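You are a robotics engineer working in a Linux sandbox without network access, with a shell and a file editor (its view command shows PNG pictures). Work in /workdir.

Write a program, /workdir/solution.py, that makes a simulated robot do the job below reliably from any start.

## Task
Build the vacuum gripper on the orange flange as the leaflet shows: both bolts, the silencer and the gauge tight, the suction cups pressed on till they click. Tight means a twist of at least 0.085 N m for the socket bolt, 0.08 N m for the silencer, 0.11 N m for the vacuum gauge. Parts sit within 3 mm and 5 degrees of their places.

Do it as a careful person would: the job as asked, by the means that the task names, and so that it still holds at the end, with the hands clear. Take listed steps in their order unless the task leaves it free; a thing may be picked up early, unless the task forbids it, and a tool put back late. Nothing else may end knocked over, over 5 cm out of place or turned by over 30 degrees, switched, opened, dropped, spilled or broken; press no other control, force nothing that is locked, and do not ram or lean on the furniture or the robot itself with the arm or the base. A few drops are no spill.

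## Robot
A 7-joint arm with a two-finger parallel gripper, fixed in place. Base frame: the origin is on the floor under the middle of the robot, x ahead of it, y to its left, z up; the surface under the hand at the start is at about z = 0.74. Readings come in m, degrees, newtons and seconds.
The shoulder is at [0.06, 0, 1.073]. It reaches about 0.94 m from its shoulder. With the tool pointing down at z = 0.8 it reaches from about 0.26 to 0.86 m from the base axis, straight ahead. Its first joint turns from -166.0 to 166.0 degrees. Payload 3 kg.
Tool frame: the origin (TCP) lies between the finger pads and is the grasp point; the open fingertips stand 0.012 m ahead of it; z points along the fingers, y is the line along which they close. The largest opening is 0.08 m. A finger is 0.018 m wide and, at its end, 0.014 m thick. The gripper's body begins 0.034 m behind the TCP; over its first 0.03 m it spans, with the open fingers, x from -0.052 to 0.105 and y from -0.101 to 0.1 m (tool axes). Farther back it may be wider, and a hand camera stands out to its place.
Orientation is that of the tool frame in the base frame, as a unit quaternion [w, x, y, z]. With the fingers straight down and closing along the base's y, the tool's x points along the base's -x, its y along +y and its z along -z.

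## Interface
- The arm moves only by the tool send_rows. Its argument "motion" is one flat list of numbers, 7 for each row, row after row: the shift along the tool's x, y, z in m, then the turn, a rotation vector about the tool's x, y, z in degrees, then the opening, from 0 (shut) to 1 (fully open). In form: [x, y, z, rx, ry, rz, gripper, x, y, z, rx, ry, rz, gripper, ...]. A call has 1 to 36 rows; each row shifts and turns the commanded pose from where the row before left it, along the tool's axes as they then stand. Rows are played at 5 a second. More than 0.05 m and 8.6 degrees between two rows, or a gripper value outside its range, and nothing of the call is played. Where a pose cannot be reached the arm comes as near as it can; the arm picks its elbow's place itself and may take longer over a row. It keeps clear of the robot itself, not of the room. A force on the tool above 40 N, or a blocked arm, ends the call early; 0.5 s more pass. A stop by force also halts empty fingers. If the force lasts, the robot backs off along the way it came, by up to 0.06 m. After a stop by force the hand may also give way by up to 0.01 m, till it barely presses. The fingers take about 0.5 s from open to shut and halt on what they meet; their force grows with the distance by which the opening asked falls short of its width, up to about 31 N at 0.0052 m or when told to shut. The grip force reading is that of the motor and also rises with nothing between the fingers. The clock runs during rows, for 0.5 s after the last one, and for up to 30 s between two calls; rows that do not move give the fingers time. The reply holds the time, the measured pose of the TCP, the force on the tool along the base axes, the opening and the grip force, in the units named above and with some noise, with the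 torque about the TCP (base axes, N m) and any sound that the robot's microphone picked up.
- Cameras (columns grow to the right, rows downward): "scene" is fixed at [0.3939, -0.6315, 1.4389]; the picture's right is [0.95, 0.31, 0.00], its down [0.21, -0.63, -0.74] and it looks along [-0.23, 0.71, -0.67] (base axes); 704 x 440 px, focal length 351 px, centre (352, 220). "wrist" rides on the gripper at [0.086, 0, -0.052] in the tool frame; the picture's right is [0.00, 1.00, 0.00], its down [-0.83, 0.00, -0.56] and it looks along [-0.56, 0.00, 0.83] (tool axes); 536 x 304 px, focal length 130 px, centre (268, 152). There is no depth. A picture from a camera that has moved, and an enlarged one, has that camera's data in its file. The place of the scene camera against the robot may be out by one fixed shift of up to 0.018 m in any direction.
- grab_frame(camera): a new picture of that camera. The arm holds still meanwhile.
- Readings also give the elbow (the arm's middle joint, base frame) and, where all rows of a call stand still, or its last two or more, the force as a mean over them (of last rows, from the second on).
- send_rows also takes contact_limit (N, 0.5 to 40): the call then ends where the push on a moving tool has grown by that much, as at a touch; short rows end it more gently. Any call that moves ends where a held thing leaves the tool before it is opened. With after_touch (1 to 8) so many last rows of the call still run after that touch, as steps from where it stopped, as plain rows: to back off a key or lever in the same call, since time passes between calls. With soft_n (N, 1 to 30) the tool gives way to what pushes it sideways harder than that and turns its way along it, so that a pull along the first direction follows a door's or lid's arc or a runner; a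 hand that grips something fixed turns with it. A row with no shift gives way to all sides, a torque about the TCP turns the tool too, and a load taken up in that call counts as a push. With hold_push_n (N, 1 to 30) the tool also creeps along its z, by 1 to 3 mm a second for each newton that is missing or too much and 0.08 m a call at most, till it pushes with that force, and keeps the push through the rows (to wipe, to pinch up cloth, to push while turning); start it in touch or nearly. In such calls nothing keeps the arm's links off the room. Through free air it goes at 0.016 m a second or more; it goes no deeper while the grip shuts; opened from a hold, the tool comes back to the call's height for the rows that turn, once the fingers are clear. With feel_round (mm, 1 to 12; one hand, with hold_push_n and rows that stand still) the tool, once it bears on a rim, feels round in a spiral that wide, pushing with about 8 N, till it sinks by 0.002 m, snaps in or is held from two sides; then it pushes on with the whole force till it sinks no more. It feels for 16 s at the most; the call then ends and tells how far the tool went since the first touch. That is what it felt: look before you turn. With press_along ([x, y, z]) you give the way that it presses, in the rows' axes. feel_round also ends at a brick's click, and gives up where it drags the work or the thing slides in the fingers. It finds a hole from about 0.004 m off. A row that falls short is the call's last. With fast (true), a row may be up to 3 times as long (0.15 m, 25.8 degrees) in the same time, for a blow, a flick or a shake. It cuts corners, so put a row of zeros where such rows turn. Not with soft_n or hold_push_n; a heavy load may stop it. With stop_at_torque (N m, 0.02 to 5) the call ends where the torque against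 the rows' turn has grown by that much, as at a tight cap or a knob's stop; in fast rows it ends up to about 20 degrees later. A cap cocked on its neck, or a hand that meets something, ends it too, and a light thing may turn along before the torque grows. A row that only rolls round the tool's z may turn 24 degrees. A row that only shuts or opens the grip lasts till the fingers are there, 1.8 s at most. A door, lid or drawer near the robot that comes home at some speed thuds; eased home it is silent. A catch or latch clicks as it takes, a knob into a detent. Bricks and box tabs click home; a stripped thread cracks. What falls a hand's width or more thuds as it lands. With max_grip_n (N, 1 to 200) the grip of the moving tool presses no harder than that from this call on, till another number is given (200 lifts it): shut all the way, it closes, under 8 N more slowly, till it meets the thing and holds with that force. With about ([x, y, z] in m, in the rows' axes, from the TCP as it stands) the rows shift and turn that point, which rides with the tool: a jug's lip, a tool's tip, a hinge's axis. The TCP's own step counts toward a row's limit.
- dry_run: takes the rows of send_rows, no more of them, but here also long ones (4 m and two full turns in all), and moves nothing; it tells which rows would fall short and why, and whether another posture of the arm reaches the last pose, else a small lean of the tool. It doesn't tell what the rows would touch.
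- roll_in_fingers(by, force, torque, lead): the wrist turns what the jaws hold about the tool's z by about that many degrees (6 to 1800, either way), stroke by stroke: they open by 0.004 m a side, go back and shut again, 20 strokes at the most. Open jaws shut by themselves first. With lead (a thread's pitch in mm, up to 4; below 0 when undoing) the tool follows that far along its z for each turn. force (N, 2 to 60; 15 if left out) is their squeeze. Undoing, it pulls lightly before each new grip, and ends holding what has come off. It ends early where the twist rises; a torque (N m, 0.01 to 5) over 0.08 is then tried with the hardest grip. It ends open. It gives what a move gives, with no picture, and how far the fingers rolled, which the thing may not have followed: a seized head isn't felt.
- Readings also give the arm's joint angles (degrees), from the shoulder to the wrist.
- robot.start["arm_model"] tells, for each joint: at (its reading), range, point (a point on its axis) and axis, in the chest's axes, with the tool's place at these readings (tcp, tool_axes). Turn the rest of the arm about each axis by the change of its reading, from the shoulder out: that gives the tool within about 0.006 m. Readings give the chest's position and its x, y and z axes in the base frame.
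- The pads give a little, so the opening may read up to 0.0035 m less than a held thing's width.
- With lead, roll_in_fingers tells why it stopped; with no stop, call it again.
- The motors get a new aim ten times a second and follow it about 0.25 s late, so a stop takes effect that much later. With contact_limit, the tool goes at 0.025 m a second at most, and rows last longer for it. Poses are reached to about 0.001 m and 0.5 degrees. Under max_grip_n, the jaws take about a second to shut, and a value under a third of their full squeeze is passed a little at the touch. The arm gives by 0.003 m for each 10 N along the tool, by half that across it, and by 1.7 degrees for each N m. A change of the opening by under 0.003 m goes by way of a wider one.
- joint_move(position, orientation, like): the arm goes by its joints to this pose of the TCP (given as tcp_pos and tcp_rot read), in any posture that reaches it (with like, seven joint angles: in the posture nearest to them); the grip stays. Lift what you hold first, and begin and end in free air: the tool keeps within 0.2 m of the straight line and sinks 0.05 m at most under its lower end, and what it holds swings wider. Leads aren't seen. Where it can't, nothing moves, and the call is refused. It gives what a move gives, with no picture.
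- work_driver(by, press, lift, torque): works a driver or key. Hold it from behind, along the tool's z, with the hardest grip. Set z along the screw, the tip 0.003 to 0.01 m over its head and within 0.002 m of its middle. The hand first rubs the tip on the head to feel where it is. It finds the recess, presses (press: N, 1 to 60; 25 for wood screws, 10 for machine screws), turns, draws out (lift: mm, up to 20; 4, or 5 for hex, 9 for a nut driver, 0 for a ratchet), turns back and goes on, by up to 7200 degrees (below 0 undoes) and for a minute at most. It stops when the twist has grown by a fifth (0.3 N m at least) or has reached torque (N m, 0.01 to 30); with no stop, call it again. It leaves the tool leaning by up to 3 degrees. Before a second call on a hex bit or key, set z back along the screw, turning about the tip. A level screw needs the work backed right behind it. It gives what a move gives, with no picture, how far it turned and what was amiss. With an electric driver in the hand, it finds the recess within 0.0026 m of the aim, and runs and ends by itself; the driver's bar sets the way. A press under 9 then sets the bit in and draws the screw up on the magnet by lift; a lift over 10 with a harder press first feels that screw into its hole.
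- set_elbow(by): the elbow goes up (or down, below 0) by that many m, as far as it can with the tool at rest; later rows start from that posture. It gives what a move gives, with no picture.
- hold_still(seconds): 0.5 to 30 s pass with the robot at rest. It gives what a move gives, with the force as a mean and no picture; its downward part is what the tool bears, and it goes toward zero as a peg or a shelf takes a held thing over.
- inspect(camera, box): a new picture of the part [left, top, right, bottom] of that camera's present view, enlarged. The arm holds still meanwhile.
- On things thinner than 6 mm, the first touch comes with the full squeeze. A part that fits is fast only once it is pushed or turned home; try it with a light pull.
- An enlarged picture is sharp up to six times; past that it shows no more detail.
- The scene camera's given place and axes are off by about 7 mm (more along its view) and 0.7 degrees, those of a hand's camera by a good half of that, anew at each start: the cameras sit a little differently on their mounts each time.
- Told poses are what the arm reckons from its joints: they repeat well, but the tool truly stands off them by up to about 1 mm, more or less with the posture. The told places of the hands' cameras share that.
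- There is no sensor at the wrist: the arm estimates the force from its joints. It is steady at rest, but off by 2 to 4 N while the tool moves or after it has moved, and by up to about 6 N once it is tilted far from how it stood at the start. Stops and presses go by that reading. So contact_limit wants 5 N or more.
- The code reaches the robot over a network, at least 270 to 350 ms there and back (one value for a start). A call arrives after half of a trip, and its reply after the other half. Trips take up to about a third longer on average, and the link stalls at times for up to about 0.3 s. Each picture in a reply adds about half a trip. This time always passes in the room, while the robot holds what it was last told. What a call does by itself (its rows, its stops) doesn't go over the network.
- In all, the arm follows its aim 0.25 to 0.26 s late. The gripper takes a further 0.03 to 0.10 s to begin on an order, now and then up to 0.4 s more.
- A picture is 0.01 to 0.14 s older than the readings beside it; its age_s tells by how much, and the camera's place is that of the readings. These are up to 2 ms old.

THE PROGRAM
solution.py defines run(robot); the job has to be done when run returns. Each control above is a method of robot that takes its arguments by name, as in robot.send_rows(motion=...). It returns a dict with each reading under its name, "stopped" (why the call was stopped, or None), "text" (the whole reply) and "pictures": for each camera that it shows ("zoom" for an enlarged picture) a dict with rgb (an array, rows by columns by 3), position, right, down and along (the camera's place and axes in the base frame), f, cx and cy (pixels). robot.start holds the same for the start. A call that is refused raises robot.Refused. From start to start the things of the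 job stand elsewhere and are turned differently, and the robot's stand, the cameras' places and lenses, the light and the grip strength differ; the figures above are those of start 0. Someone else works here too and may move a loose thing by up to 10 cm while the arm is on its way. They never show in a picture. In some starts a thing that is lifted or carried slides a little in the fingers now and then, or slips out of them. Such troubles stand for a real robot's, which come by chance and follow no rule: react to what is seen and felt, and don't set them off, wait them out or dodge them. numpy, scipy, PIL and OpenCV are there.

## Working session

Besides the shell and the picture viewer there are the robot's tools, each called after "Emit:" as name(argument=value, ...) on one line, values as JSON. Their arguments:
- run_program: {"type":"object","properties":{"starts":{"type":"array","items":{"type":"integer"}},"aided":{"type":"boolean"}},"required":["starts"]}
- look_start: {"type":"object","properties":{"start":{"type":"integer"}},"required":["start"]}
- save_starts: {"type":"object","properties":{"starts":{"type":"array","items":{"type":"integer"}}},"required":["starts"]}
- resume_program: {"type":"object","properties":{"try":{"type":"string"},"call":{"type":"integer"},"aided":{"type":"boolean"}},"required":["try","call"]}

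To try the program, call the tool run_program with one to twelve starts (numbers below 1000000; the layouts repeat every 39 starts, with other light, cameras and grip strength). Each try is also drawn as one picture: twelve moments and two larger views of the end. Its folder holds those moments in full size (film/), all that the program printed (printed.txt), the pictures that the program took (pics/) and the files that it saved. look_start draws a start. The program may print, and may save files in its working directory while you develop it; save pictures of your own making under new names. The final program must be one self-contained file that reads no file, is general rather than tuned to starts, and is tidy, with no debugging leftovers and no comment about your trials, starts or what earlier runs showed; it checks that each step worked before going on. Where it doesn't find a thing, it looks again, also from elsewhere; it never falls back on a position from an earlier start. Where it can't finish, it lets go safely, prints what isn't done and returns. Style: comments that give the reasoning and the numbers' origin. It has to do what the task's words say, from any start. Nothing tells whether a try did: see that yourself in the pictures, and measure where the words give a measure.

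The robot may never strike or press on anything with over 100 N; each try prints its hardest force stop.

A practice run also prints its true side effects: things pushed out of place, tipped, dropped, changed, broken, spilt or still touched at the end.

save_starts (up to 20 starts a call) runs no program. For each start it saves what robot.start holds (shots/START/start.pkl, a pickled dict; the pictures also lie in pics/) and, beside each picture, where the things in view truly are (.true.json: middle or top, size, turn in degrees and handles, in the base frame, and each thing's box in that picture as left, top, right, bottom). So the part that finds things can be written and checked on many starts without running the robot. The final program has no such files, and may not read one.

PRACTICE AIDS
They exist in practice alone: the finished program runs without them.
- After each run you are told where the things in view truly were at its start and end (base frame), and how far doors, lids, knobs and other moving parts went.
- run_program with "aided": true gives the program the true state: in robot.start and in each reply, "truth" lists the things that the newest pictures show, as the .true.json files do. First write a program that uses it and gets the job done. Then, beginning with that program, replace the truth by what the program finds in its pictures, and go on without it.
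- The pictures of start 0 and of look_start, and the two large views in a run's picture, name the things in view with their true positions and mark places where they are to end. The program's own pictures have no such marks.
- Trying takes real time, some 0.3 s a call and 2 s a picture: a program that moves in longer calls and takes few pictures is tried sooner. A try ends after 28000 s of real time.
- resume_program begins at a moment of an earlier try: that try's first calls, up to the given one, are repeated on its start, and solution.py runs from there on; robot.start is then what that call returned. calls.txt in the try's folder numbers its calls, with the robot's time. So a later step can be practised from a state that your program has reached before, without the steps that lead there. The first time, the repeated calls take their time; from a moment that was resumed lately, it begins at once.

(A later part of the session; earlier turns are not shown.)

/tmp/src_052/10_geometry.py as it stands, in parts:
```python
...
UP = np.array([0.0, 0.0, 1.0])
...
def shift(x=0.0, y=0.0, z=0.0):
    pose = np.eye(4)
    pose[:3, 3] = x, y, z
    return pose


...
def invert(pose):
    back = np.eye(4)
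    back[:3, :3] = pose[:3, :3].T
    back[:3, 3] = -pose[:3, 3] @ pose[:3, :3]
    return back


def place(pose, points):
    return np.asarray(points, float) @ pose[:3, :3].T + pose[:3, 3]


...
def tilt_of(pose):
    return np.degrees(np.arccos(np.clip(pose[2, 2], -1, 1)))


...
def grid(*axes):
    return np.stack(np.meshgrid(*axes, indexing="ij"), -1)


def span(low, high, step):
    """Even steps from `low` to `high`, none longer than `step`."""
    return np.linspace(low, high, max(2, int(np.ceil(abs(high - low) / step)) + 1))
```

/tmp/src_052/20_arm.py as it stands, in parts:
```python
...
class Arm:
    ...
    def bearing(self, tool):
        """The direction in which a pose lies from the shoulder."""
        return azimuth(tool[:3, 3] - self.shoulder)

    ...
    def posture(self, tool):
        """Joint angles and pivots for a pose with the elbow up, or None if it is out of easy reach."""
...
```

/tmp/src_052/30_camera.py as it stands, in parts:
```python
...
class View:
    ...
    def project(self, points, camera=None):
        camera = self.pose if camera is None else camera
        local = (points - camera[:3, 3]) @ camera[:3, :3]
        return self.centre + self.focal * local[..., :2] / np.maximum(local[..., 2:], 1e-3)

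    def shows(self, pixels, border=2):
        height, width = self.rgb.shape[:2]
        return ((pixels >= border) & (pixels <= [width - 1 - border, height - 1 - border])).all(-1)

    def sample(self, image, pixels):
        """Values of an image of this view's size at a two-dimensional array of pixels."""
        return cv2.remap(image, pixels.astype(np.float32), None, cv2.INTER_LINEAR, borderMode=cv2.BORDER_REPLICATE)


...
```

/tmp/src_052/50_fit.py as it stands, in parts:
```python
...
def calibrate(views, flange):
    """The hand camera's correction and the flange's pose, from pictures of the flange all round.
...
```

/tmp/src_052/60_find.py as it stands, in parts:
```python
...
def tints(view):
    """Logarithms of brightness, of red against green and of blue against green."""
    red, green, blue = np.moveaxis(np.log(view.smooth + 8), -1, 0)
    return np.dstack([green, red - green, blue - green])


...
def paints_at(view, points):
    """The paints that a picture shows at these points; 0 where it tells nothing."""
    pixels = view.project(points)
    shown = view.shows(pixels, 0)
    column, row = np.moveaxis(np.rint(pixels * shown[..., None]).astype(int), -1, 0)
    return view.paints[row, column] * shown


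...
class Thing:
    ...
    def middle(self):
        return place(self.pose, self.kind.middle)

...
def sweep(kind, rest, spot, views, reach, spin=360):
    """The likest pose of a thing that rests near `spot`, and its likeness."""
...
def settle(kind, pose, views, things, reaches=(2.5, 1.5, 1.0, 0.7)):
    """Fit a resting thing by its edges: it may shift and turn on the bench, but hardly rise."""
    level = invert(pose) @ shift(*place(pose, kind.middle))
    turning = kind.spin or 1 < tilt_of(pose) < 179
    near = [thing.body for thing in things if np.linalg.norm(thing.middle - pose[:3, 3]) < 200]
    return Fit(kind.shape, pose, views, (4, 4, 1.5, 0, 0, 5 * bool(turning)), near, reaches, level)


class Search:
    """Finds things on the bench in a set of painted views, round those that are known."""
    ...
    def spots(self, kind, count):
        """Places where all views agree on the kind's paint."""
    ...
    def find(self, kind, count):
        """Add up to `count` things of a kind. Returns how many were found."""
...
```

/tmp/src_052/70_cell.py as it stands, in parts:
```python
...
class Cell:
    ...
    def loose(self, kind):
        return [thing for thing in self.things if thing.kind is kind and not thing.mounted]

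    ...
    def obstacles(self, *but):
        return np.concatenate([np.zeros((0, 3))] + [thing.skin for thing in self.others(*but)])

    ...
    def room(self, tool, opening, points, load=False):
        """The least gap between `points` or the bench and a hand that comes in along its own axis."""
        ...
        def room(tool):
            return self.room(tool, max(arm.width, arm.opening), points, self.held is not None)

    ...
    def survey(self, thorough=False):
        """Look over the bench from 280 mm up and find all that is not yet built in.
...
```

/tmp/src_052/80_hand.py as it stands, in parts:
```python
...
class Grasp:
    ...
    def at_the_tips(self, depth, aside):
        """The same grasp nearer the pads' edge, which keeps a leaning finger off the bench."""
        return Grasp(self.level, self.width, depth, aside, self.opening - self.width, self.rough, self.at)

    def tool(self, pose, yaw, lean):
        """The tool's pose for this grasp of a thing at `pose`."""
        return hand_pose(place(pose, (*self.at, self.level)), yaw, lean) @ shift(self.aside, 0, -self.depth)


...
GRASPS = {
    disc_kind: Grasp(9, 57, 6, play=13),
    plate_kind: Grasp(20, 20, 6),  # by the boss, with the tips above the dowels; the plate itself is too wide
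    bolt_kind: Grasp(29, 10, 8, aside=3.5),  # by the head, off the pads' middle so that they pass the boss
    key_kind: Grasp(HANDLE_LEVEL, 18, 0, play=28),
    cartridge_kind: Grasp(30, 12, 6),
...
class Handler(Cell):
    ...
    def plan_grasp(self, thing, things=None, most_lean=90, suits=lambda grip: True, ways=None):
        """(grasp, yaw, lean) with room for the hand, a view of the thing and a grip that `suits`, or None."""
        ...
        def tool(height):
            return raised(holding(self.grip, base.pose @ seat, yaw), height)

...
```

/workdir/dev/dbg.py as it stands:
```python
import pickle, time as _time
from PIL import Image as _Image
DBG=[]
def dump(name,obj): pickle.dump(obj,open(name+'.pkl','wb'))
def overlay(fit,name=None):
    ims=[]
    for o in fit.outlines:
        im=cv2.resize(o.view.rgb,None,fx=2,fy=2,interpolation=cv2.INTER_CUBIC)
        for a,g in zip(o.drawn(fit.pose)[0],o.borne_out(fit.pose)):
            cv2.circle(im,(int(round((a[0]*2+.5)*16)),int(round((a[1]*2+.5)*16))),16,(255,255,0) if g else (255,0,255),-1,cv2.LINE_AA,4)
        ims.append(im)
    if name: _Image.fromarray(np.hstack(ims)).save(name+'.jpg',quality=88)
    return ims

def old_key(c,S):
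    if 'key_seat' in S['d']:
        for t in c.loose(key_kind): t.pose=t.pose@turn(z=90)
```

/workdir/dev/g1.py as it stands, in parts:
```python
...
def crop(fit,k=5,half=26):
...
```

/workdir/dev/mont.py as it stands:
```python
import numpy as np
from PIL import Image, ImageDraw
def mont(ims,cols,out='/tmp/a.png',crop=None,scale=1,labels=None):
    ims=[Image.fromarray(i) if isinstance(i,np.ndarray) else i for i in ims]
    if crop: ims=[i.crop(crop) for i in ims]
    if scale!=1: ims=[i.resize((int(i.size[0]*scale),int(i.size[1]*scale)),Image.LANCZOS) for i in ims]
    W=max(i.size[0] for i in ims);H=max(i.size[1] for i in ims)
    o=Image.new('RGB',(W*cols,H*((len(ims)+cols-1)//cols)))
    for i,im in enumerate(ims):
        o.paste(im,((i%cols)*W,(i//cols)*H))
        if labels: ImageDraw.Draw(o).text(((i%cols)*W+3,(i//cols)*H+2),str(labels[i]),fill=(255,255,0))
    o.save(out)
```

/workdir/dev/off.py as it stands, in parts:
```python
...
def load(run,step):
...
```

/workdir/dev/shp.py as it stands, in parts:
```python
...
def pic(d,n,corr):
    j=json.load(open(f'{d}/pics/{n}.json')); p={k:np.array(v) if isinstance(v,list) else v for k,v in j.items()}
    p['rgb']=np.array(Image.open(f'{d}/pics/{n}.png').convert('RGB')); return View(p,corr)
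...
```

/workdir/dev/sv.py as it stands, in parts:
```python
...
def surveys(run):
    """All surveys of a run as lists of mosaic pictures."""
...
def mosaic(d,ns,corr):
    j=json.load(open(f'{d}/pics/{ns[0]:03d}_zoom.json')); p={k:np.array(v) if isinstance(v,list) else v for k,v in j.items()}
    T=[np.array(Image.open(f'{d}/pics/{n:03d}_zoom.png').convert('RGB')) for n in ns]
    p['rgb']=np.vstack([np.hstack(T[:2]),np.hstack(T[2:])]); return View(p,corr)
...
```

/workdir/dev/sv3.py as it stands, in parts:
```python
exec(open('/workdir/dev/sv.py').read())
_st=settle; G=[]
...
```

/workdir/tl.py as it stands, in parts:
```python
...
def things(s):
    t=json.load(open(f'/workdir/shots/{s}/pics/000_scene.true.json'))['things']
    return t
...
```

```bash
cd /workdir && cat dev/sv.py; cat dev/sim.py; python3 - <<'P'
from PIL import Image
import glob
fs=sorted(glob.glob('/workdir/runs/053_start165/pics/*_zoom.png'))[-40:]
W=Image.new('RGB',(1072*2,608*2))
for k in range(4):
    for i in range(4):
        W.paste(Image.open(fs[k*4+i]),((k%2)*1072+(i%2)*536,(k//2)*608+(i//2)*304))
W.save('/tmp/a.png')
P
```

```text
exec(open('/workdir/dev/shp.py').read())
def surveys(run):
    """All surveys of a run as lists of mosaic pictures."""
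    d=f'/workdir/runs/{run}'
    zs=sorted(int(f.split('/')[-1].split('_')[0]) for f in glob.glob(d+'/pics/*_zoom.json'))
    cs=[int(l.split()[0]) for l in open(d+'/calls.txt') if 'inspect' in l]
    groups=[];i=0;last=-99
    while i<len(cs)-3:
        if cs[i+3]==cs[i]+3 and len({round(json.load(open(f'{d}/pics/{z:03d}_zoom.json'))['f']) for z in zs[i:i+4]})==1:
            if cs[i]-last>7: groups.append([])
            groups[-1].append(zs[i:i+4]); last=cs[i]+3; i+=4
        else: i+=1
    return d,groups
def mosaic(d,ns,corr):
    j=json.load(open(f'{d}/pics/{ns[0]:03d}_zoom.json')); p={k:np.array(v) if isinstance(v,list) else v for k,v in j.items()}
    T=[np.array(Image.open(f'{d}/pics/{n:03d}_zoom.png').convert('RGB')) for n in ns]
    p['rgb']=np.vstack([np.hstack(T[:2]),np.hstack(T[2:])]); return View(p,corr)
def replay(run,step,k,n=None):
    c=load(run,step); d,G=surveys(run); views=[mosaic(d,ns,c.camera.correction) for ns in G[k][:n]]
    it=iter(views); c.arm.width=60
    c.travel=lambda tool:None; c.untwist=lambda:None
    def nxt():
        return next(it)
    c.camera.mosaic=nxt
    return c,views
exec(open('/workdir/dev/off.py').read())
def fake(c):
    """Replace motion by pose bookkeeping."""
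    trail=[]; nm=lambda t:t.kind.name.split()[-1][:4]
    def pick(thing,plan):
        g,yaw,lean=plan; tool=g.tool(thing.pose,yaw,lean); c.arm.opening=c.arm.width=g.opening
        c.route(c.arm.aim,backed(tool,60))
        c.held,c.grip,c.grasp,c.lean=thing,invert(tool)@thing.pose,g,lean; c.first_grip=c.grip
        c.arm.aim=c.arm.pose=raised(tool,35); c.arm.opening=c.arm.width=g.width
        trail.append(f"{nm(thing)}"+(f"^{tilt_of(thing.pose):.0f}" if tilt_of(thing.pose)>5 else '')+(f"/{lean}" if lean else '')+'R'*g.rough)
    def put_down():
        opening=max(c.grasp.opening,GRASPS[c.held.kind].opening); tool=c.plan_parking(opening); c.route(c.arm.aim,raised(tool,35))
        t=c.held; p=tool@c.grip; c.held=None; c.arm.aim=c.arm.pose=raised(tool,50)
        tl=tilt_of(p); rest=min(t.kind.rests,key=lambda r:abs(tilt_of(r)-tl)+(100 if 20<tl<160 and not lies(r) else 0))
        t.pose=shift(*place(p,t.kind.middle)[:2],BENCH)@turn(z=azimuth(p[:,2])-90)@rest
        trail.append(f'>{tl:.0f}')
    def slide(thing,plan,step):
        for t in [thing]+c.loose(block_kind)*(thing.kind is key_kind): t.pose=shift(*step)@t.pose
        trail.append(f'SLIDE {nm(thing)} {np.linalg.norm(step):.0f}/{plan[2]}')
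    def insert(base,seat,entry,yaw,force):
        tool=holding(c.grip,base.pose@seat,yaw); c.route(c.arm.aim,raised(tool,entry+55)); c.arm.aim=c.arm.pose=tool
    def let_go(opening=None):
        t=c.held; t.pose=c.arm.pose@c.grip; c.held=None; return t
    def withdraw(by): c.arm.aim=c.arm.pose=raised(c.arm.aim,by)
    def tighten(x,y):
        c.take_key(); head=shift(x,y,BOLT_RESTING+BOLT.length)
        assert c.plan_placing(c.held,c.grip,raised(c.plate.pose@head,5),ALL_ROUND)
    def screw(kind,x,y,entry,resting,*a,**k): c.mount(kind,c.plate,shift(x,y,resting),entry)
    c.pick,c.put_down,c.slide,c.insert,c.let_go,c.withdraw,c.tighten_bolt,c.screw_on=pick,put_down,slide,insert,let_go,withdraw,tighten,screw
    c.confirm=c.check_grip=lambda *a:None
    return trail
def whole(c,first=2):
    trail=fake(c); t0=time.time()
    for name,step,given in list(c.steps())[first:]:
        try: step(*given)
        except Trouble as e: trail.append(f'FAIL {name}: {e}'); break
    return ' '.join(trail)+f' {time.time()-t0:.0f}s'
if __name__=='__main__':
    for run in sys.argv[1:]: print(run,whole(load(run,2)),flush=True)
```

View /tmp/a.png

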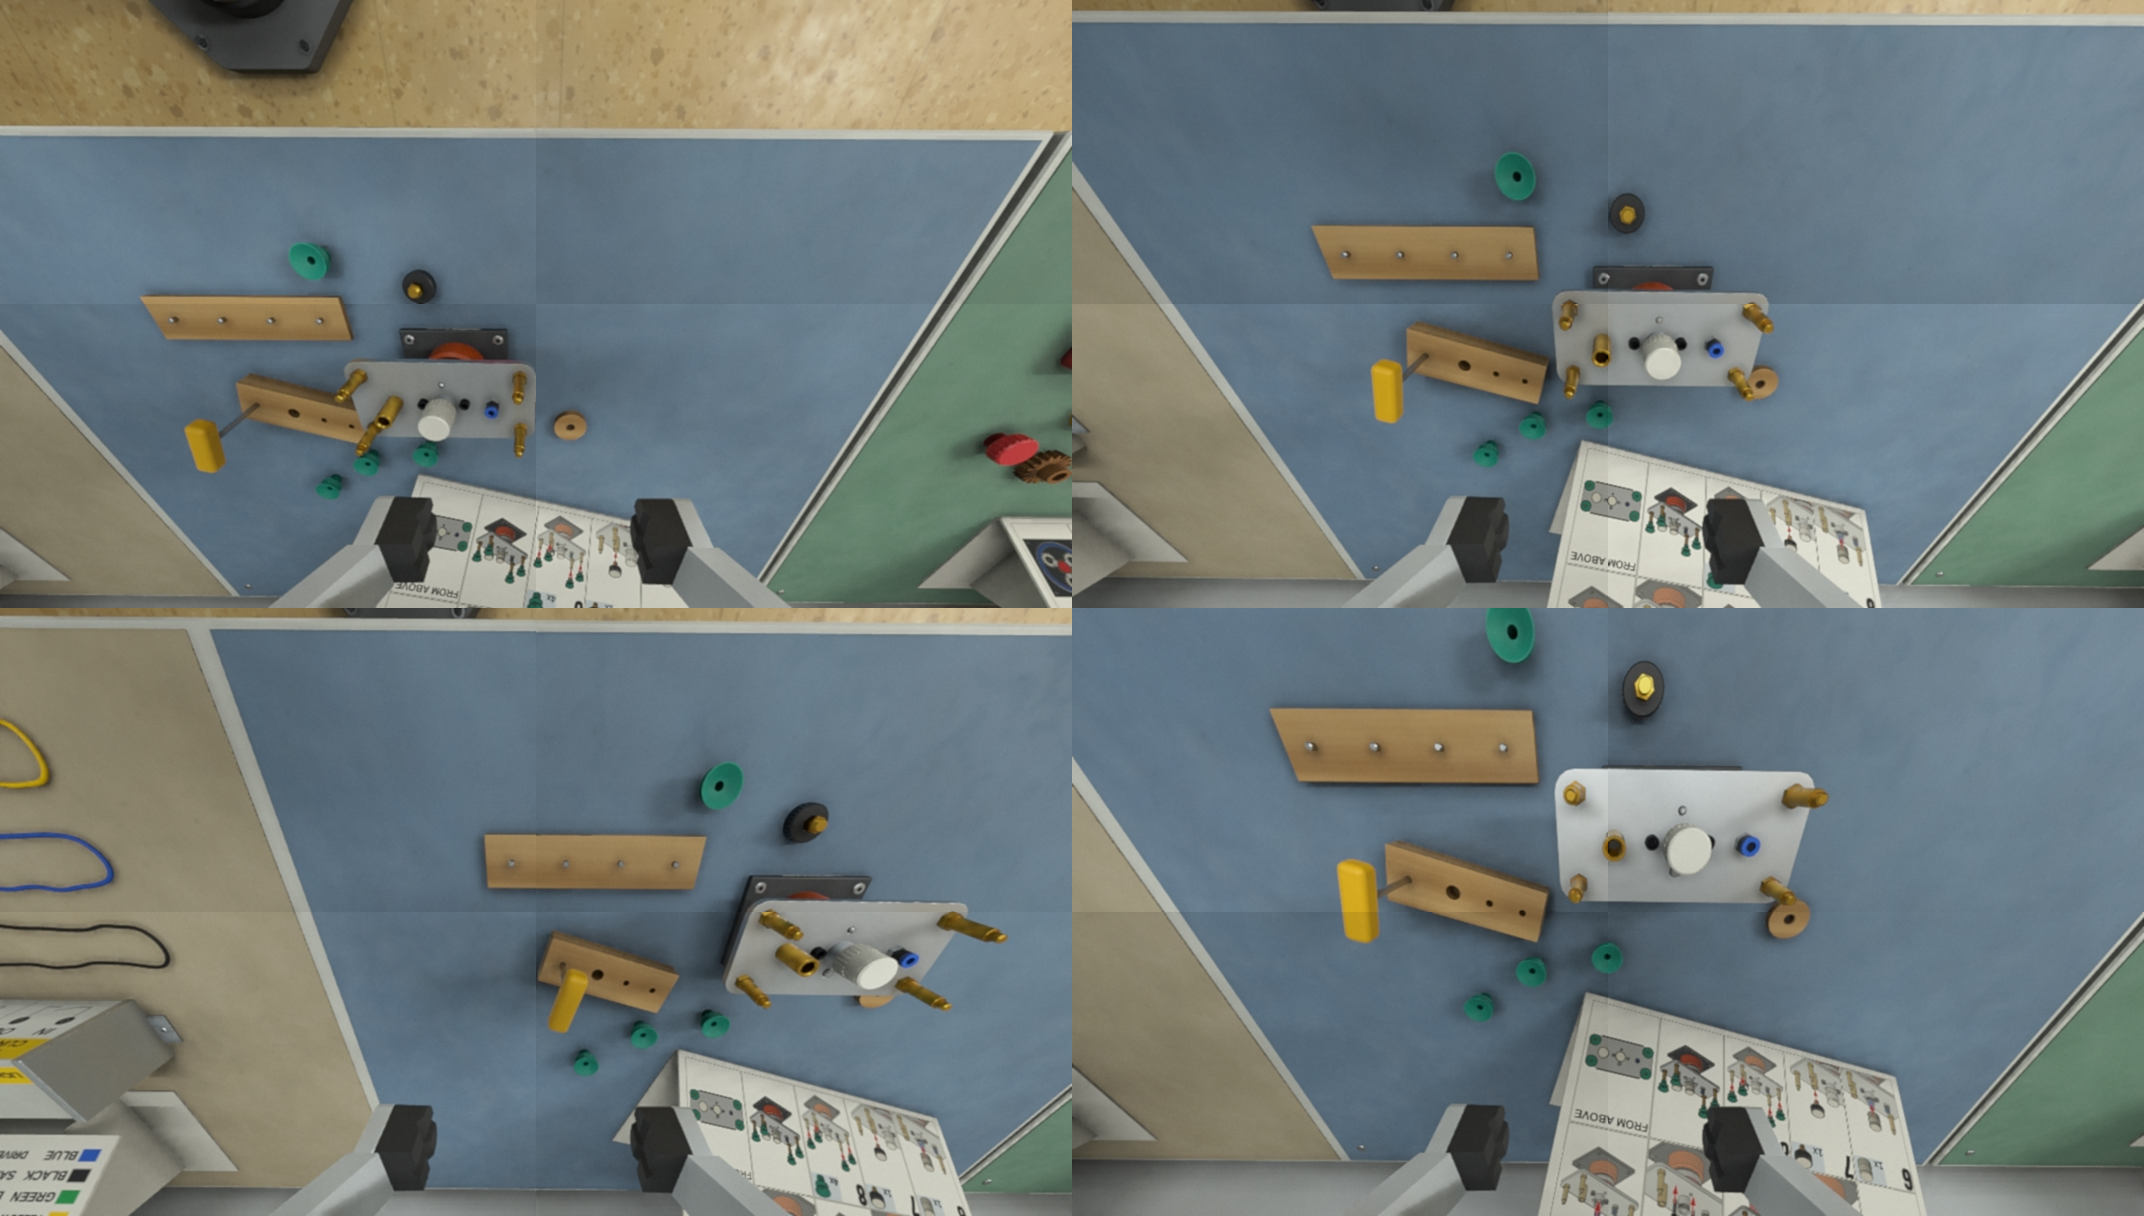

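```bash
cd /workdir && cat dev/off.py dev/shp.py | cut -c1-260; head -40 runs/053_start165/calls.txt | tr '\n' ';'; ls runs | grep "start\(9\|48\|87\|126\|165\|4\|43\|82\|121\|160\)$" | tail -20
```

```text
import pickle,glob,sys,time
sys.path[:0]=['/workdir/dev','/workdir']
from mont import mont
exec(''.join(open(f).read() for f in sorted(glob.glob('/workdir/src/*.py')))+open('/workdir/dev/dbg.py').read())
np.set_printoptions(suppress=True,linewidth=200,precision=2)
def mk(d,corr=None):
    v=View.__new__(View); v.__dict__.update(d); v.smooth=cv2.GaussianBlur(v.rgb.astype(np.float32),(0,0),.7)
    if corr is not None: v.pose=v.told@corr
    return v
KINDS={k.name:k for k in list(globals().values()) if isinstance(k,Kind)}
def load(run,step):
    d=(glob.glob(f'/workdir/runs/{run}')+glob.glob(f'/workdir/runs/{run}*'))[0]; S=pickle.load(open(f'{d}/state{step:02d}.pkl','rb'))
    class R: start={**pickle.load(open('/workdir/shots/0/start.pkl','rb')),**S['model']}
    c=Job(R); c.camera.mount=S.get('mount',shift(86.4,0,-52)@turn(y=-34.17)@turn(z=90)); c.camera.correction=S['corr']; c.arm.aim=c.arm.pose=S['aim']; c.arm.opening=c.arm.width=S['opening']; c.__dict__.update(S['d'])
    for n,p,m,e in S['things']:
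        t=Thing(KINDS[n],p,m); t.__dict__.update(e); c.things.append(t)
    c.flange=c.things[0]
    old_key(c,S)
    for k in('held','plate'): setattr(c,k,None if S[k] is None else c.things[S[k]])
    if S['grasp']: c.grasp=Grasp(0,0,0); c.grasp.__dict__.update(S['grasp'])
    if S['area'] is not None:
        c.search=Search.__new__(Search); c.search.ground=place(c.flange.pose, grid(span(-600, 700, 3.), span(-400, 450, 3.), [-50])[:, :, 0])
        sh=c.search.ground.shape[:2]; c.search.area=np.unpackbits(S['area'])[:sh[0]*sh[1]].reshape(sh)>0
    return c
exec(open('/workdir/dev/off.py').read())
import re,json,os
from PIL import Image
def pic(d,n,corr):
    j=json.load(open(f'{d}/pics/{n}.json')); p={k:np.array(v) if isinstance(v,list) else v for k,v in j.items()}
    p['rgb']=np.array(Image.open(f'{d}/pics/{n}.png').convert('RGB')); return View(p,corr)
def picks(name,runs='02[2-9]',tilt='0'):
    out=[]
    for d in sorted(glob.glob(f'/workdir/runs/{runs}*')):
        if not os.path.exists(d+'/state02.pkl'): continue
        corr=pickle.load(open(d+'/state02.pkl','rb'))['corr']; zs=sorted(int(f.split('/')[-1].split('_')[0]) for f in glob.glob(d+'/pics/*_zoom.json'))
        cs=[int(l.split()[0]) for l in open(d+'/calls.txt') if 'inspect' in l]
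        for l in open(d+'/log.txt'):
            m=re.match(rf'> pick {name} t=\d+ call=(\d+) \[(.*)\] tilt {tilt} ',l)
            if m:
                ns=[z for z,c in zip(zs,cs) if c>int(m[1])][:3]; vs=[pic(d,f'{z:03d}_zoom',corr) for z in ns]
                for v in vs: v.tool=v.told@invert(HandCamera.MOUNT); v.screens=[(hand_shape(GRASPS[KINDS[name]].opening),v.tool)]
                out.append((np.array(m[2].split(),float),vs))
    return out
def refine(name,make,p0,fixed=(),n=8,tilt='0'):
    k=KINDS[name]; P=picks(name,tilt=tilt)[:n]; p=dict(p0); poses=[]
    for mid,vs in P:
        poses.append(shift(*mid)@k.rests[0 if tilt=='0' else 1]@shift()); poses[-1][2,3]+=mid[2]-place(poses[-1],k.middle)[2]
    keys=[a for a in p if a not in fixed]
    for it in range(6):
        S=make(**p); rows=[];res=[];ws=[];sup=[];fits=[]
        for i,(mid,vs) in enumerate(P):
            f=Fit(S,poses[i],vs,(2,2,1,0,0,0)); poses[i]=f.pose; sup.append(f.support); fits.append(f)
            for o in f.outlines:
                eye=place(invert(f.pose),o.view.pose[:3,3]); pts=S.edges(eye)[0]
                idx=cKDTree(pts).query(o.points)[1]; r0=o.misses(f.pose)/o.scale; J=np.zeros((len(r0),len(keys)+3*len(P))); keep=o.points
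                for c,a in enumerate(keys):
                    q=make(**{**p,a:p[a]+.001}).edges(eye)[0]
                    if len(q)==len(pts): o.points=q[idx]; J[:,c]=(o.misses(f.pose)/o.scale-r0)/.001; o.points=keep
                for c in range(3): J[:,len(keys)+3*i+c]=(o.misses(shift(*np.eye(3)[c]*.01)@f.pose)/o.scale-r0)/.01
                rows.append(J);res.append(r0);ws.append(o.weights/(1+(r0/.25)**2))
        J,r,w=np.concatenate(rows),np.concatenate(res),np.concatenate(ws)
        d=-np.linalg.solve(J.T*w@J+np.eye(J.shape[1])*.5,J.T*w@r)
        for c,a in enumerate(keys): p[a]+=d[c]
    print(name,{a:round(float(b),2) for a,b in p.items()},'support',np.round(sup,2),'z',[round(x[2,3],1) for x in poses])
    return fits
def show(fits,n=2):
    ims=[]
    for f in fits[:n]:
        row=[]
        for o,im in zip(f.outlines,overlay(f)):
            c=o.drawn(f.pose)[0].mean(0)*2; x=int(np.clip(c[0]-240,0,1072-480)); y=int(np.clip(c[1]-240,0,608-480)); row.append(np.clip(im[y:y+480,x:x+480]*1.4,0,255).astype(np.uint8))
        ims.append(np.hstack(row))
    Image.fromarray(np.vstack(ims)).save('/tmp/a.png')
1 0.2 s grab_frame;2 2.9 s send_rows;3 3.9 s send_rows;4 4.2 s inspect;5 7.8 s send_rows;6 8.2 s inspect;7 11.6 s send_rows;8 11.9 s inspect;9 13.4 s send_rows;10 13.7 s inspect;11 17.1 s send_rows;12 17.4 s inspect;13 18.9 s send_rows;14 19.2 s inspect;15 22.6 s send_rows;16 22.9 s inspect;17 32.3 s send_rows;18 32.6 s inspect;19 33.1 s inspect;20 33.6 s inspect;21 34.1 s inspect;22 36.0 s send_rows;23 36.3 s inspect;24 36.8 s inspect;25 37.3 s inspect;26 37.9 s inspect;27 40.1 s send_rows;28 40.4 s inspect;29 40.9 s inspect;30 41.4 s inspect;31 42.0 s inspect;32 44.4 s send_rows;33 44.7 s inspect;34 45.2 s inspect;35 45.7 s inspect;36 46.2 s inspect;37 62.9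 s send_rows;38 63.3 s grab_frame;39 63.8 s inspect;40 65.7 s send_rows;003_start4
004_start4
008_start4
009_start9
021_start4
022_start4
026_start4
027_start4
027_start9
029_start4
029_start9
030_start4
034_start43
035_start82
038_start82
040_start121
041_start126
053_start160
053_start165
```

```bash
cd /workdir && cat > dev/plain.py <<'P'
exec(open('/workdir/dev/sv.py').read())
def recal(run,twin,step):
    """State of a dev run on the same layout, with the camera calibrated from a plain run's pictures."""
    c=load(twin,step); d=f'/workdir/runs/{run}'
    zs=sorted(int(f.split('/')[-1].split('_')[0]) for f in glob.glob(d+'/pics/*_zoom.json'))
    views=[pic(d,f'{z:03d}_zoom',np.eye(4)) for z in zs[1:7]]
    corr,b=calibrate(views,c.bench); c.camera.correction=corr
    move=b@invert(c.bench); c.bench=b
    for t in c.things: t.pose=move@t.pose
    d,G=surveys(run)
    v=[mosaic(d,ns,corr) for ns in G[0]]; c.arm.width=60
    ground = grid(span(-200, 300, 10), span(-200, 150, 10), [-50])[:, :, 0]
    pixels = v[1].project(place(c.bench, ground)); c.cloth=np.median(v[1].sample(tints(v[1]), pixels)[v[1].shows(pixels)], 0)
    return c,d,G
def feed(c,d,group):
    views=[mosaic(d,ns,c.camera.correction) for ns in group]; it=iter(views)
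    c.travel=lambda tool:None; c.untwist=lambda:None; c.camera.mosaic=lambda:next(it); return views
P
cat > /tmp/t.py <<'P'
exec(open('/workdir/dev/plain.py').read())
c,d,G=recal('053_start165','041_start126',11); print([len(g) for g in G])
views=feed(c,d,G[-1]); c.survey(True)
for t in c.things: print(t.kind.name,t.middle.round(),round(tilt_of(t.pose)),t.mounted)
S=c.search; k=gauge_kind
print(S.spots(k,6).round())
for n in (4,10):
  for rest in k.rests:
    pose,l=sweep(k,rest,shift(498,489,740),S.views[:n],12); f=settle(k,pose,S.views[:n],S.things)
    print(n,round(tilt_of(rest)),place(pose,k.middle).round(),round(l,2),round(f.support,2),round(l*(.3+f.support)*.9,2))
pose=shift(498,489,740)@k.rests[1]
for paint,pts in k.patches:
    print([round(float((paints_at(v,place(pose,pts))&paint>0).sum()/max(1,(paints_at(v,place(pose,pts))>0).sum())),2) for v in S.views],[int((paints_at(v,place(pose,pts))>0).sum()) for v in S.views])
P
python3 /tmp/t.py
```

```text
[4, 4, 50]
flange [584. 515. 802.] 0 True
leaflet [894. 614. 872.] 34 True
adapter disc [584. 515. 797.] 0 True
gripper plate [585. 515. 827.] 0 True
silencer [585. 515. 837.] 0 True
ejector cartridge [585. 515. 829.] 0 True
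socket bolt [585. 496. 805.] 0 True
socket bolt [585. 533. 805.] 0 True
drilled block [636. 338. 751.] 0 False
hex key [622. 290. 793.] 1 False
peg board [529. 314. 748.] 0 False
gauge stand [660. 639. 745.] 0 False
suction cup [756. 325. 753.] 0 False
suction cup [472. 403. 753.] 0 False
suction cup [695. 464. 753.] 0 False
suction cup [712. 387. 753.] 0 False
[[816. 425. 740.]
 [790. 964. 740.]
 [832. 964. 740.]
 [868. 964. 740.]
 [912. 398. 740.]
 [952. 961. 740.]]
4 0 [499. 488. 754.] 0.63 0.44 0.42
4 180 [499. 488. 754.] 0.76 0.7 0.69
4 90 [499. 489. 755.] 0.6 0.29 0.32
4 55 [499. 491. 751.] 0.65 0.34 0.37
10 0 [498. 488. 754.] 0.54 0.28 0.28
10 180 [498. 489. 754.] 0.75 0.68 0.67
10 90 [499. 489. 755.] 0.57 0.26 0.29
10 55 [499. 492. 751.] 0.59 0.34 0.34
[0.79, 0.86, 0.79, 0.83, 0.83, 0.86, 0.76, 0.79, 0.88, 0.85] [42, 42, 42, 42, 42, 42, 42, 42, 42, 26]
[0.89, 1.0, 0.86, 0.79, 0.96, 0.79, 0.86, 0.82, 0.82, 0.71] [28, 28, 28, 28, 28, 28, 28, 28, 28, 14]
[0.62, 0.71, 0.62, 0.62, 0.68, 0.56, 0.65, 0.62, 0.56, 0.56] [34, 34, 34, 34, 34, 34, 34, 34, 34, 16]
```

```bash
cd /workdir && cat > /tmp/t.py <<'P'
exec(open('/workdir/dev/plain.py').read())
c,d,G=recal('053_start165','041_start126',11); print([len(g) for g in G])
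c.things=[t for t in c.things if t.kind is not leaflet_kind]
keep=list(c.things); c.things=[c.flange]
feed(c,d,G[0]); c.survey(); leaf=[t for t in c.things if t.kind is leaflet_kind]; print(leaf[0].middle)
c.things=keep+leaf
views=feed(c,d,G[-1]); c.survey(True)
S=c.search; k=gauge_kind
print(S.spots(k,16).round())
paint, points = k.patches[0]; floor=S.ground.copy(); ims=[]
for rest in k.rests:
    seen = np.array([paints_at(view, floor + UP * place(rest, points)[:, 2].mean()) for view in S.views])
    votes=((seen & paint > 0).sum(0) / ((seen > 0).sum(0) + 0.5)) ** 2
    ims.append(votes*S.area*200+S.area*50)
Image.fromarray(np.hstack(ims).astype(np.uint8)).resize((284*4*2,434*2)).save('/tmp/a.png')
P
python3 /tmp/t.py
```

```text
[4, 4, 50]
[893.79 612.31 871.82]
[[ 816.  425.  740.]
 [ 790.  964.  740.]
 [ 832.  964.  740.]
 [ 868.  964.  740.]
 [ 912.  401.  740.]
 [ 952.  961.  740.]
 [ 682.  965.  740.]
 [1009.  958.  740.]
 [ 602.  965.  740.]
 [ 678.  369.  740.]
 [ 636.  452.  740.]
 [ 950.   59.  740.]
 [ 485.  968.  740.]
 [ 987.  419.  740.]
 [ 455.  968.  740.]
 [ 527.  968.  740.]]
```

View /tmp/a.png

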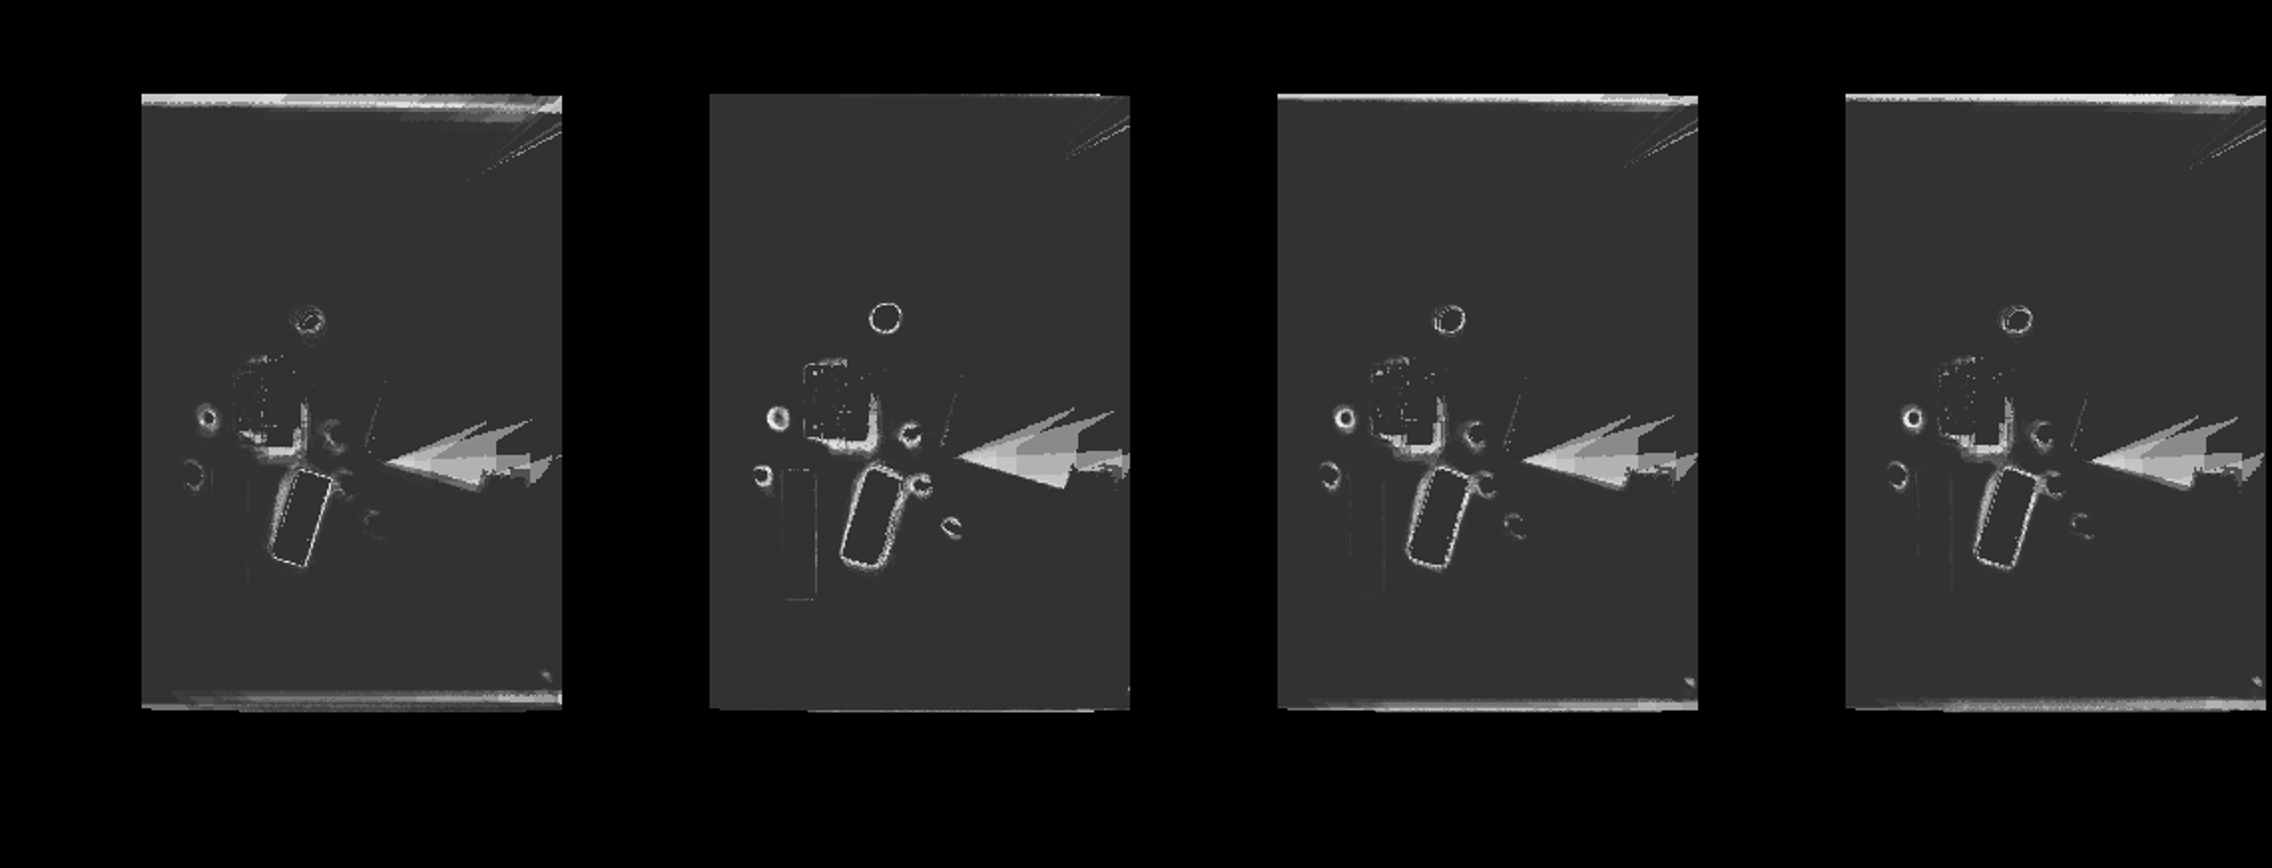

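```bash
cd /workdir && grep -h "gauge stand \[" runs/040_start120/log.txt runs/040_start121/log.txt | sort | uniq -c; python3 - <<'P'
from PIL import Image
import glob
fs=sorted(glob.glob('/workdir/runs/053_start160/film/*.png'))
print(Image.open(fs[0]).size)
W=Image.new('RGB',(4*480,3*420))
for i,f in enumerate(fs):
    W.paste(Image.open(f).crop((240,160,400+40,300+35)).resize((480,420),Image.BICUBIC),((i%4)*480,(i//4)*420))
W.save('/tmp/a.png')
P
cat > /tmp/t.py <<'P'
exec(open('/workdir/dev/plain.py').read())
for run,twin in (('053_start160','040_start121'),('053_start159','040_start120')):
    c,d,G=recal(run,twin,2); print([len(g) for g in G])
    zs=sorted(int(f.split('/')[-1].split('_')[0]) for f in glob.glob(d+'/pics/*_zoom.json'))
    L=[l.split() for l in open(d+'/calls.txt') if 'inspect' in l]
    for g in G:
        v=[c.paint(mosaic(d,ns,c.camera.correction)) for ns in g[:4]]
        S=Search(v,c.bench,[c.flange]); S.find(block_kind,1); S.find(board_kind,1); n=S.find(stand_kind,1)
        print(L[zs.index(g[0][0])],S.things[-1].middle.round() if n else None)
P
python3 /tmp/t.py
```

```text
      1      gauge stand [ 665. -400.  745.] tilt 0 1.10
      1      gauge stand [ 666. -400.  745.] tilt 0 1.25
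      1      gauge stand [473. 672. 745.] tilt 0 1.20
      1      gauge stand [473. 672. 745.] tilt 0 1.22
      1      gauge stand [474. 672. 745.] tilt 0 0.94
      1      gauge stand [474. 672. 745.] tilt 0 1.25
(640, 400)
[4, 4, 4, 4, 4, 44]
['18', '32.2', 's', 'inspect'] [475. 672. 745.]
['222', '370.4', 's', 'inspect'] [474. 672. 745.]
['343', '825.0', 's', 'inspect'] [474. 672. 745.]
['581', '1407.1', 's', 'inspect'] [474. 672. 745.]
['614', '1475.4', 's', 'inspect'] [475. 672. 745.]
['661', '1576.0', 's', 'inspect'] [474. 672. 745.]
[4, 4]
['18', '31.6', 's', 'inspect'] [ 666. -401.  745.]
['513', '1177.8', 's', 'inspect'] [ 666. -401.  745.]
```

View /tmp/a.png

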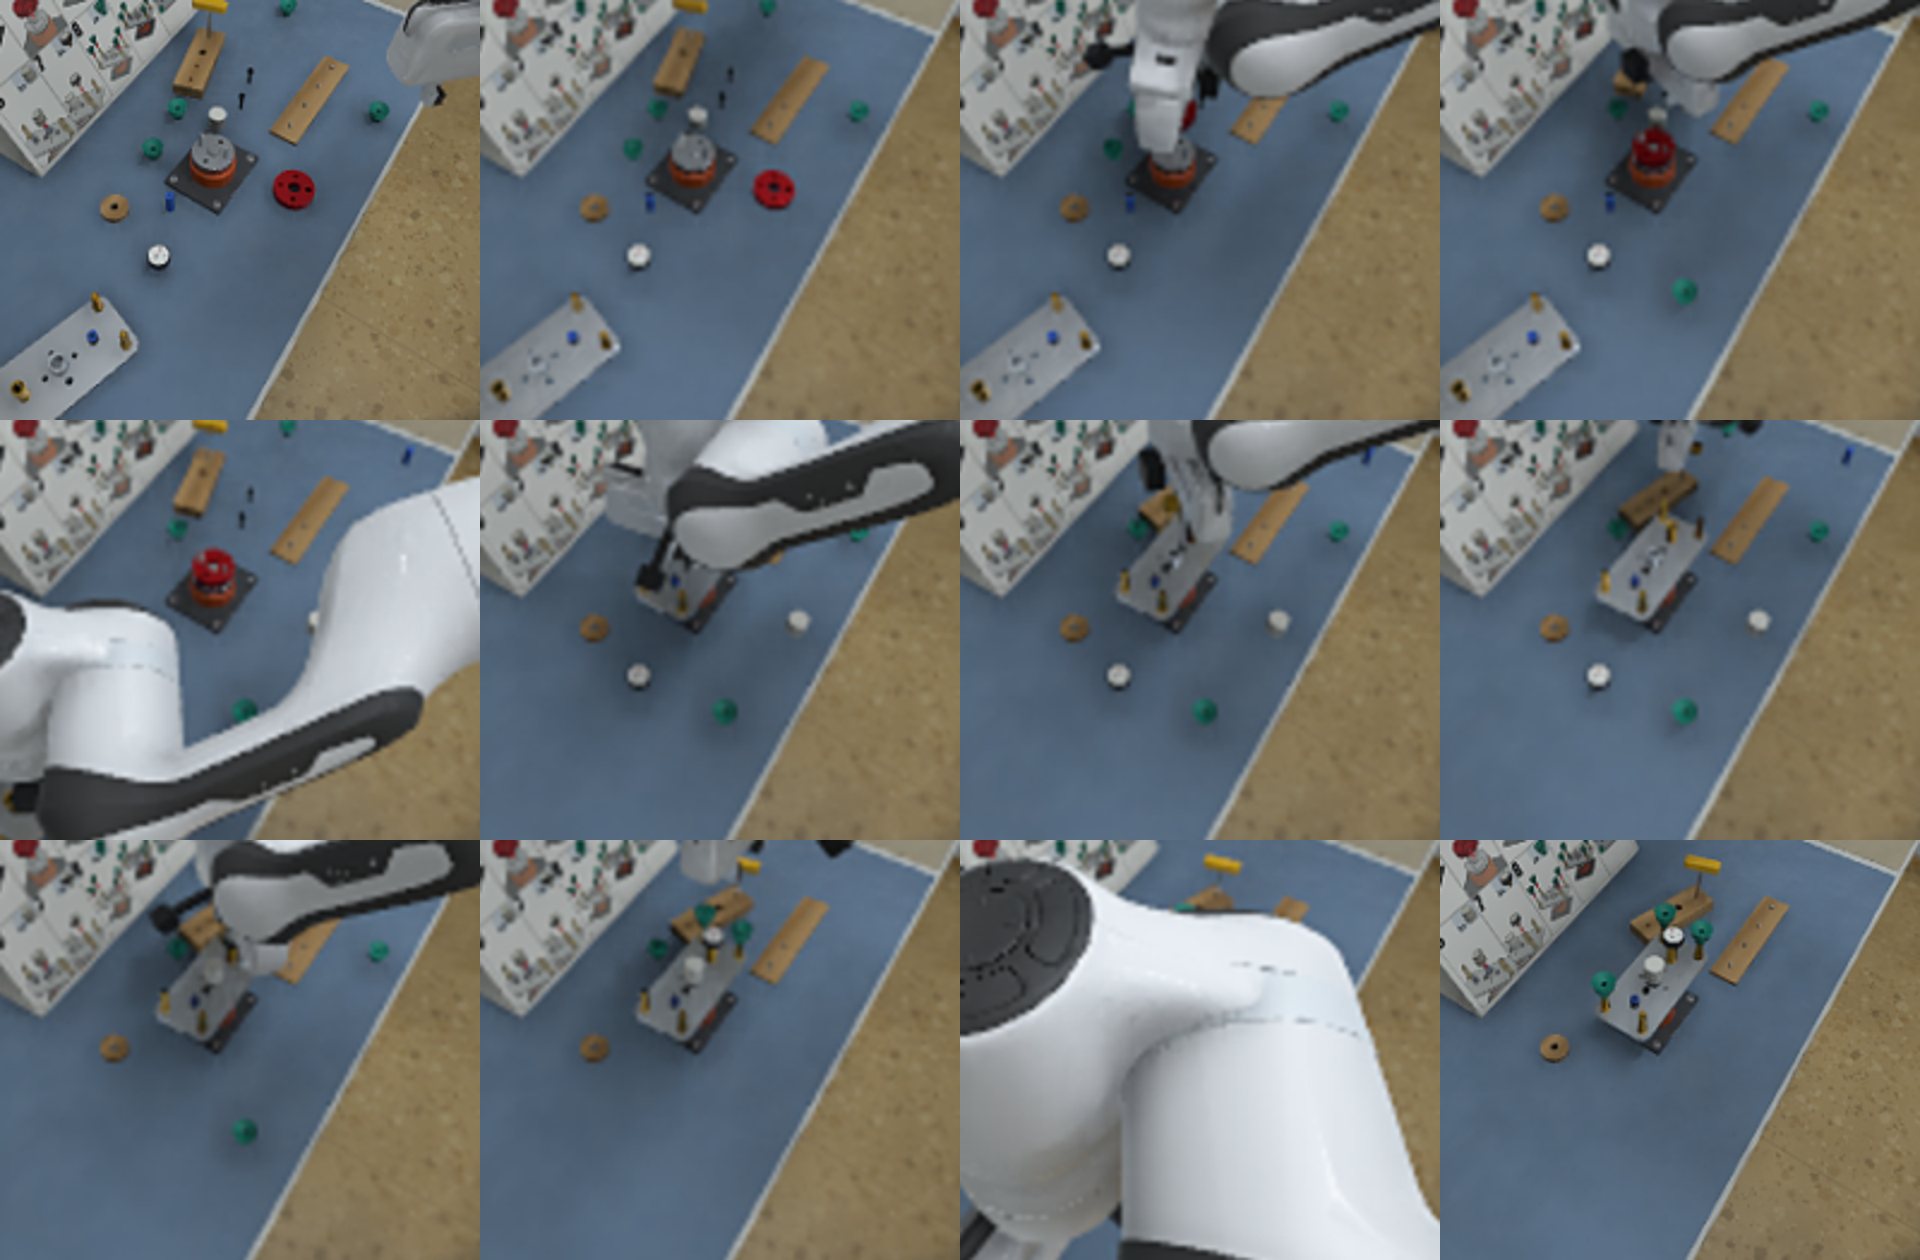

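```bash
cd /workdir && cat > /tmp/t.py <<'P'
exec(open('/workdir/dev/plain.py').read())
c=load('040_start121',15); a=c.arm
print(a.shoulder,a.limits.T)
cup=c.loose(cup_kind)[0]
for out in (820,840,860,870,880,885,890,895,900):
    d=np.array([896-60,319]); d=d/np.linalg.norm(d)*out
    cup.pose=shift(60+d[0],d[1],740)
    p=c.plan_grasp(cup)
    print(out,p and (p[0].depth,p[0].aside,round(p[1]),p[2]))
cup.pose=shift(896,319,740); b=a.bearing(cup.pose)
pts=c.obstacles()
for yaw in (b,b+180):
  for lean in (-44,-40,-30,30,40,45,50,56):
    for g in (GRASPS[cup_kind],GRASPS[cup_kind].at_the_tips(9,5.5*np.sign(lean))):
        t=g.tool(cup.pose,yaw,lean); P=a.posture(t)
        # distance of wrist from shoulder
        print(round(yaw),lean,g.depth,P and P[0].round(),round(c.room(t,g.opening,pts),1), round(np.linalg.norm(t[:3,3]-a.shoulder)))
P
python3 /tmp/t.py
```

```text
[  59.8    0.  1072.8] [[-164.  -99. -164.    6. -164.  -33. -209.]
 [ 164.   99.  164.  174.  164.  179.  119.]]
820 (-2, 0.0, 21, 10)
840 (-2, 0.0, 21, 20)
860 (-2, 0.0, 21, 30)
870 (-2, 0.0, 21, 30)
880 (-2, 0.0, 21, 40)
885 (7, np.int64(3), 21, 40)
890 (7, np.int64(3), 21, 40)
895 (9, np.float64(5.5), 21, 50)
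900 None
21 -44 -2 None -31.8 946
21 -44 9 None 3.4 945
21 -40 -2 None -9.1 946
21 -40 9 None 5.0 945
21 -30 -2 None 5.0 946
21 -30 9 None 5.0 943
21 30 -2 None 5.0 948
21 30 9 None 5.0 943
21 40 -2 None 5.0 948
21 40 9 None 5.0 942
21 45 -2 None 5.0 948
21 45 9 None 5.0 941
21 50 -2 None 5.0 948
21 50 9 [  21.   87.   -0.   39.    0.    3. -180.] 5.0 940
21 56 -2 None 5.0 948
21 56 9 None 5.0 939
201 -44 -2 None -31.8 948
201 -44 9 None 3.4 941
201 -40 -2 None -9.1 948
201 -40 9 None 5.0 942
201 -30 -2 None 5.0 948
201 -30 9 None 5.0 943
201 30 -2 None 5.0 946
201 30 9 None 5.0 943
201 40 -2 None 5.0 946
201 40 9 None 5.0 945
201 45 -2 None 5.0 946
201 45 9 None 5.0 945
201 50 -2 None 5.0 945
201 50 9 None 5.0 946
201 56 -2 None 5.0 945
201 56 9 None 5.0 948
```

```bash
cd /workdir && python3 - <<'P'
import glob,json
from PIL import Image
d='/workdir/runs/053_start160'
L=[l.split() for l in open(d+'/calls.txt')]
print(' ; '.join(' '.join(l) for l in L if 1380<float(l[1])<1480 and l[3]!='inspect' or 1440<float(l[1])<1470))
zs=sorted(glob.glob(d+'/pics/*_zoom.png')); I=[l for l in L if l[3]=='inspect']
sel=[(z,l) for z,l in zip(zs,I) if 1440<float(l[1])<1474]
print([(z[-12:],l[1]) for z,l in sel])
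W=Image.new('RGB',(536*3,304*2))
for i,(z,l) in enumerate(sel[-6:]): W.paste(Image.open(z),((i%3)*536,(i//3)*304))
W.save('/tmp/a.png')
P
```

```text
572 1391.9 s send_rows ; 573 1392.3 s grab_frame ; 575 1394.6 s send_rows ; 577 1397.1 s hold_still ; 578 1399.0 s send_rows ; 579 1400.6 s send_rows ; 580 1406.7 s send_rows ; 585 1411.1 s send_rows ; 590 1415.4 s send_rows ; 595 1419.8 s send_rows ; 600 1454.8 s send_rows ; 601 1455.1 s grab_frame ; 602 1455.7 s inspect ; 603 1457.8 s send_rows ; 604 1458.2 s inspect ; 605 1460.6 s send_rows ; 606 1461.9 s send_rows ; 607 1463.1 s send_rows ; 608 1463.6 s inspect ; 609 1465.4 s send_rows ; 610 1467.7 s send_rows ; 611 1469.2 s send_rows ; 612 1471.3 s send_rows ; 613 1475.0 s send_rows ; 618 1479.3 s send_rows
[('651_zoom.png', '1455.7'), ('653_zoom.png', '1458.2'), ('657_zoom.png', '1463.6')]
```

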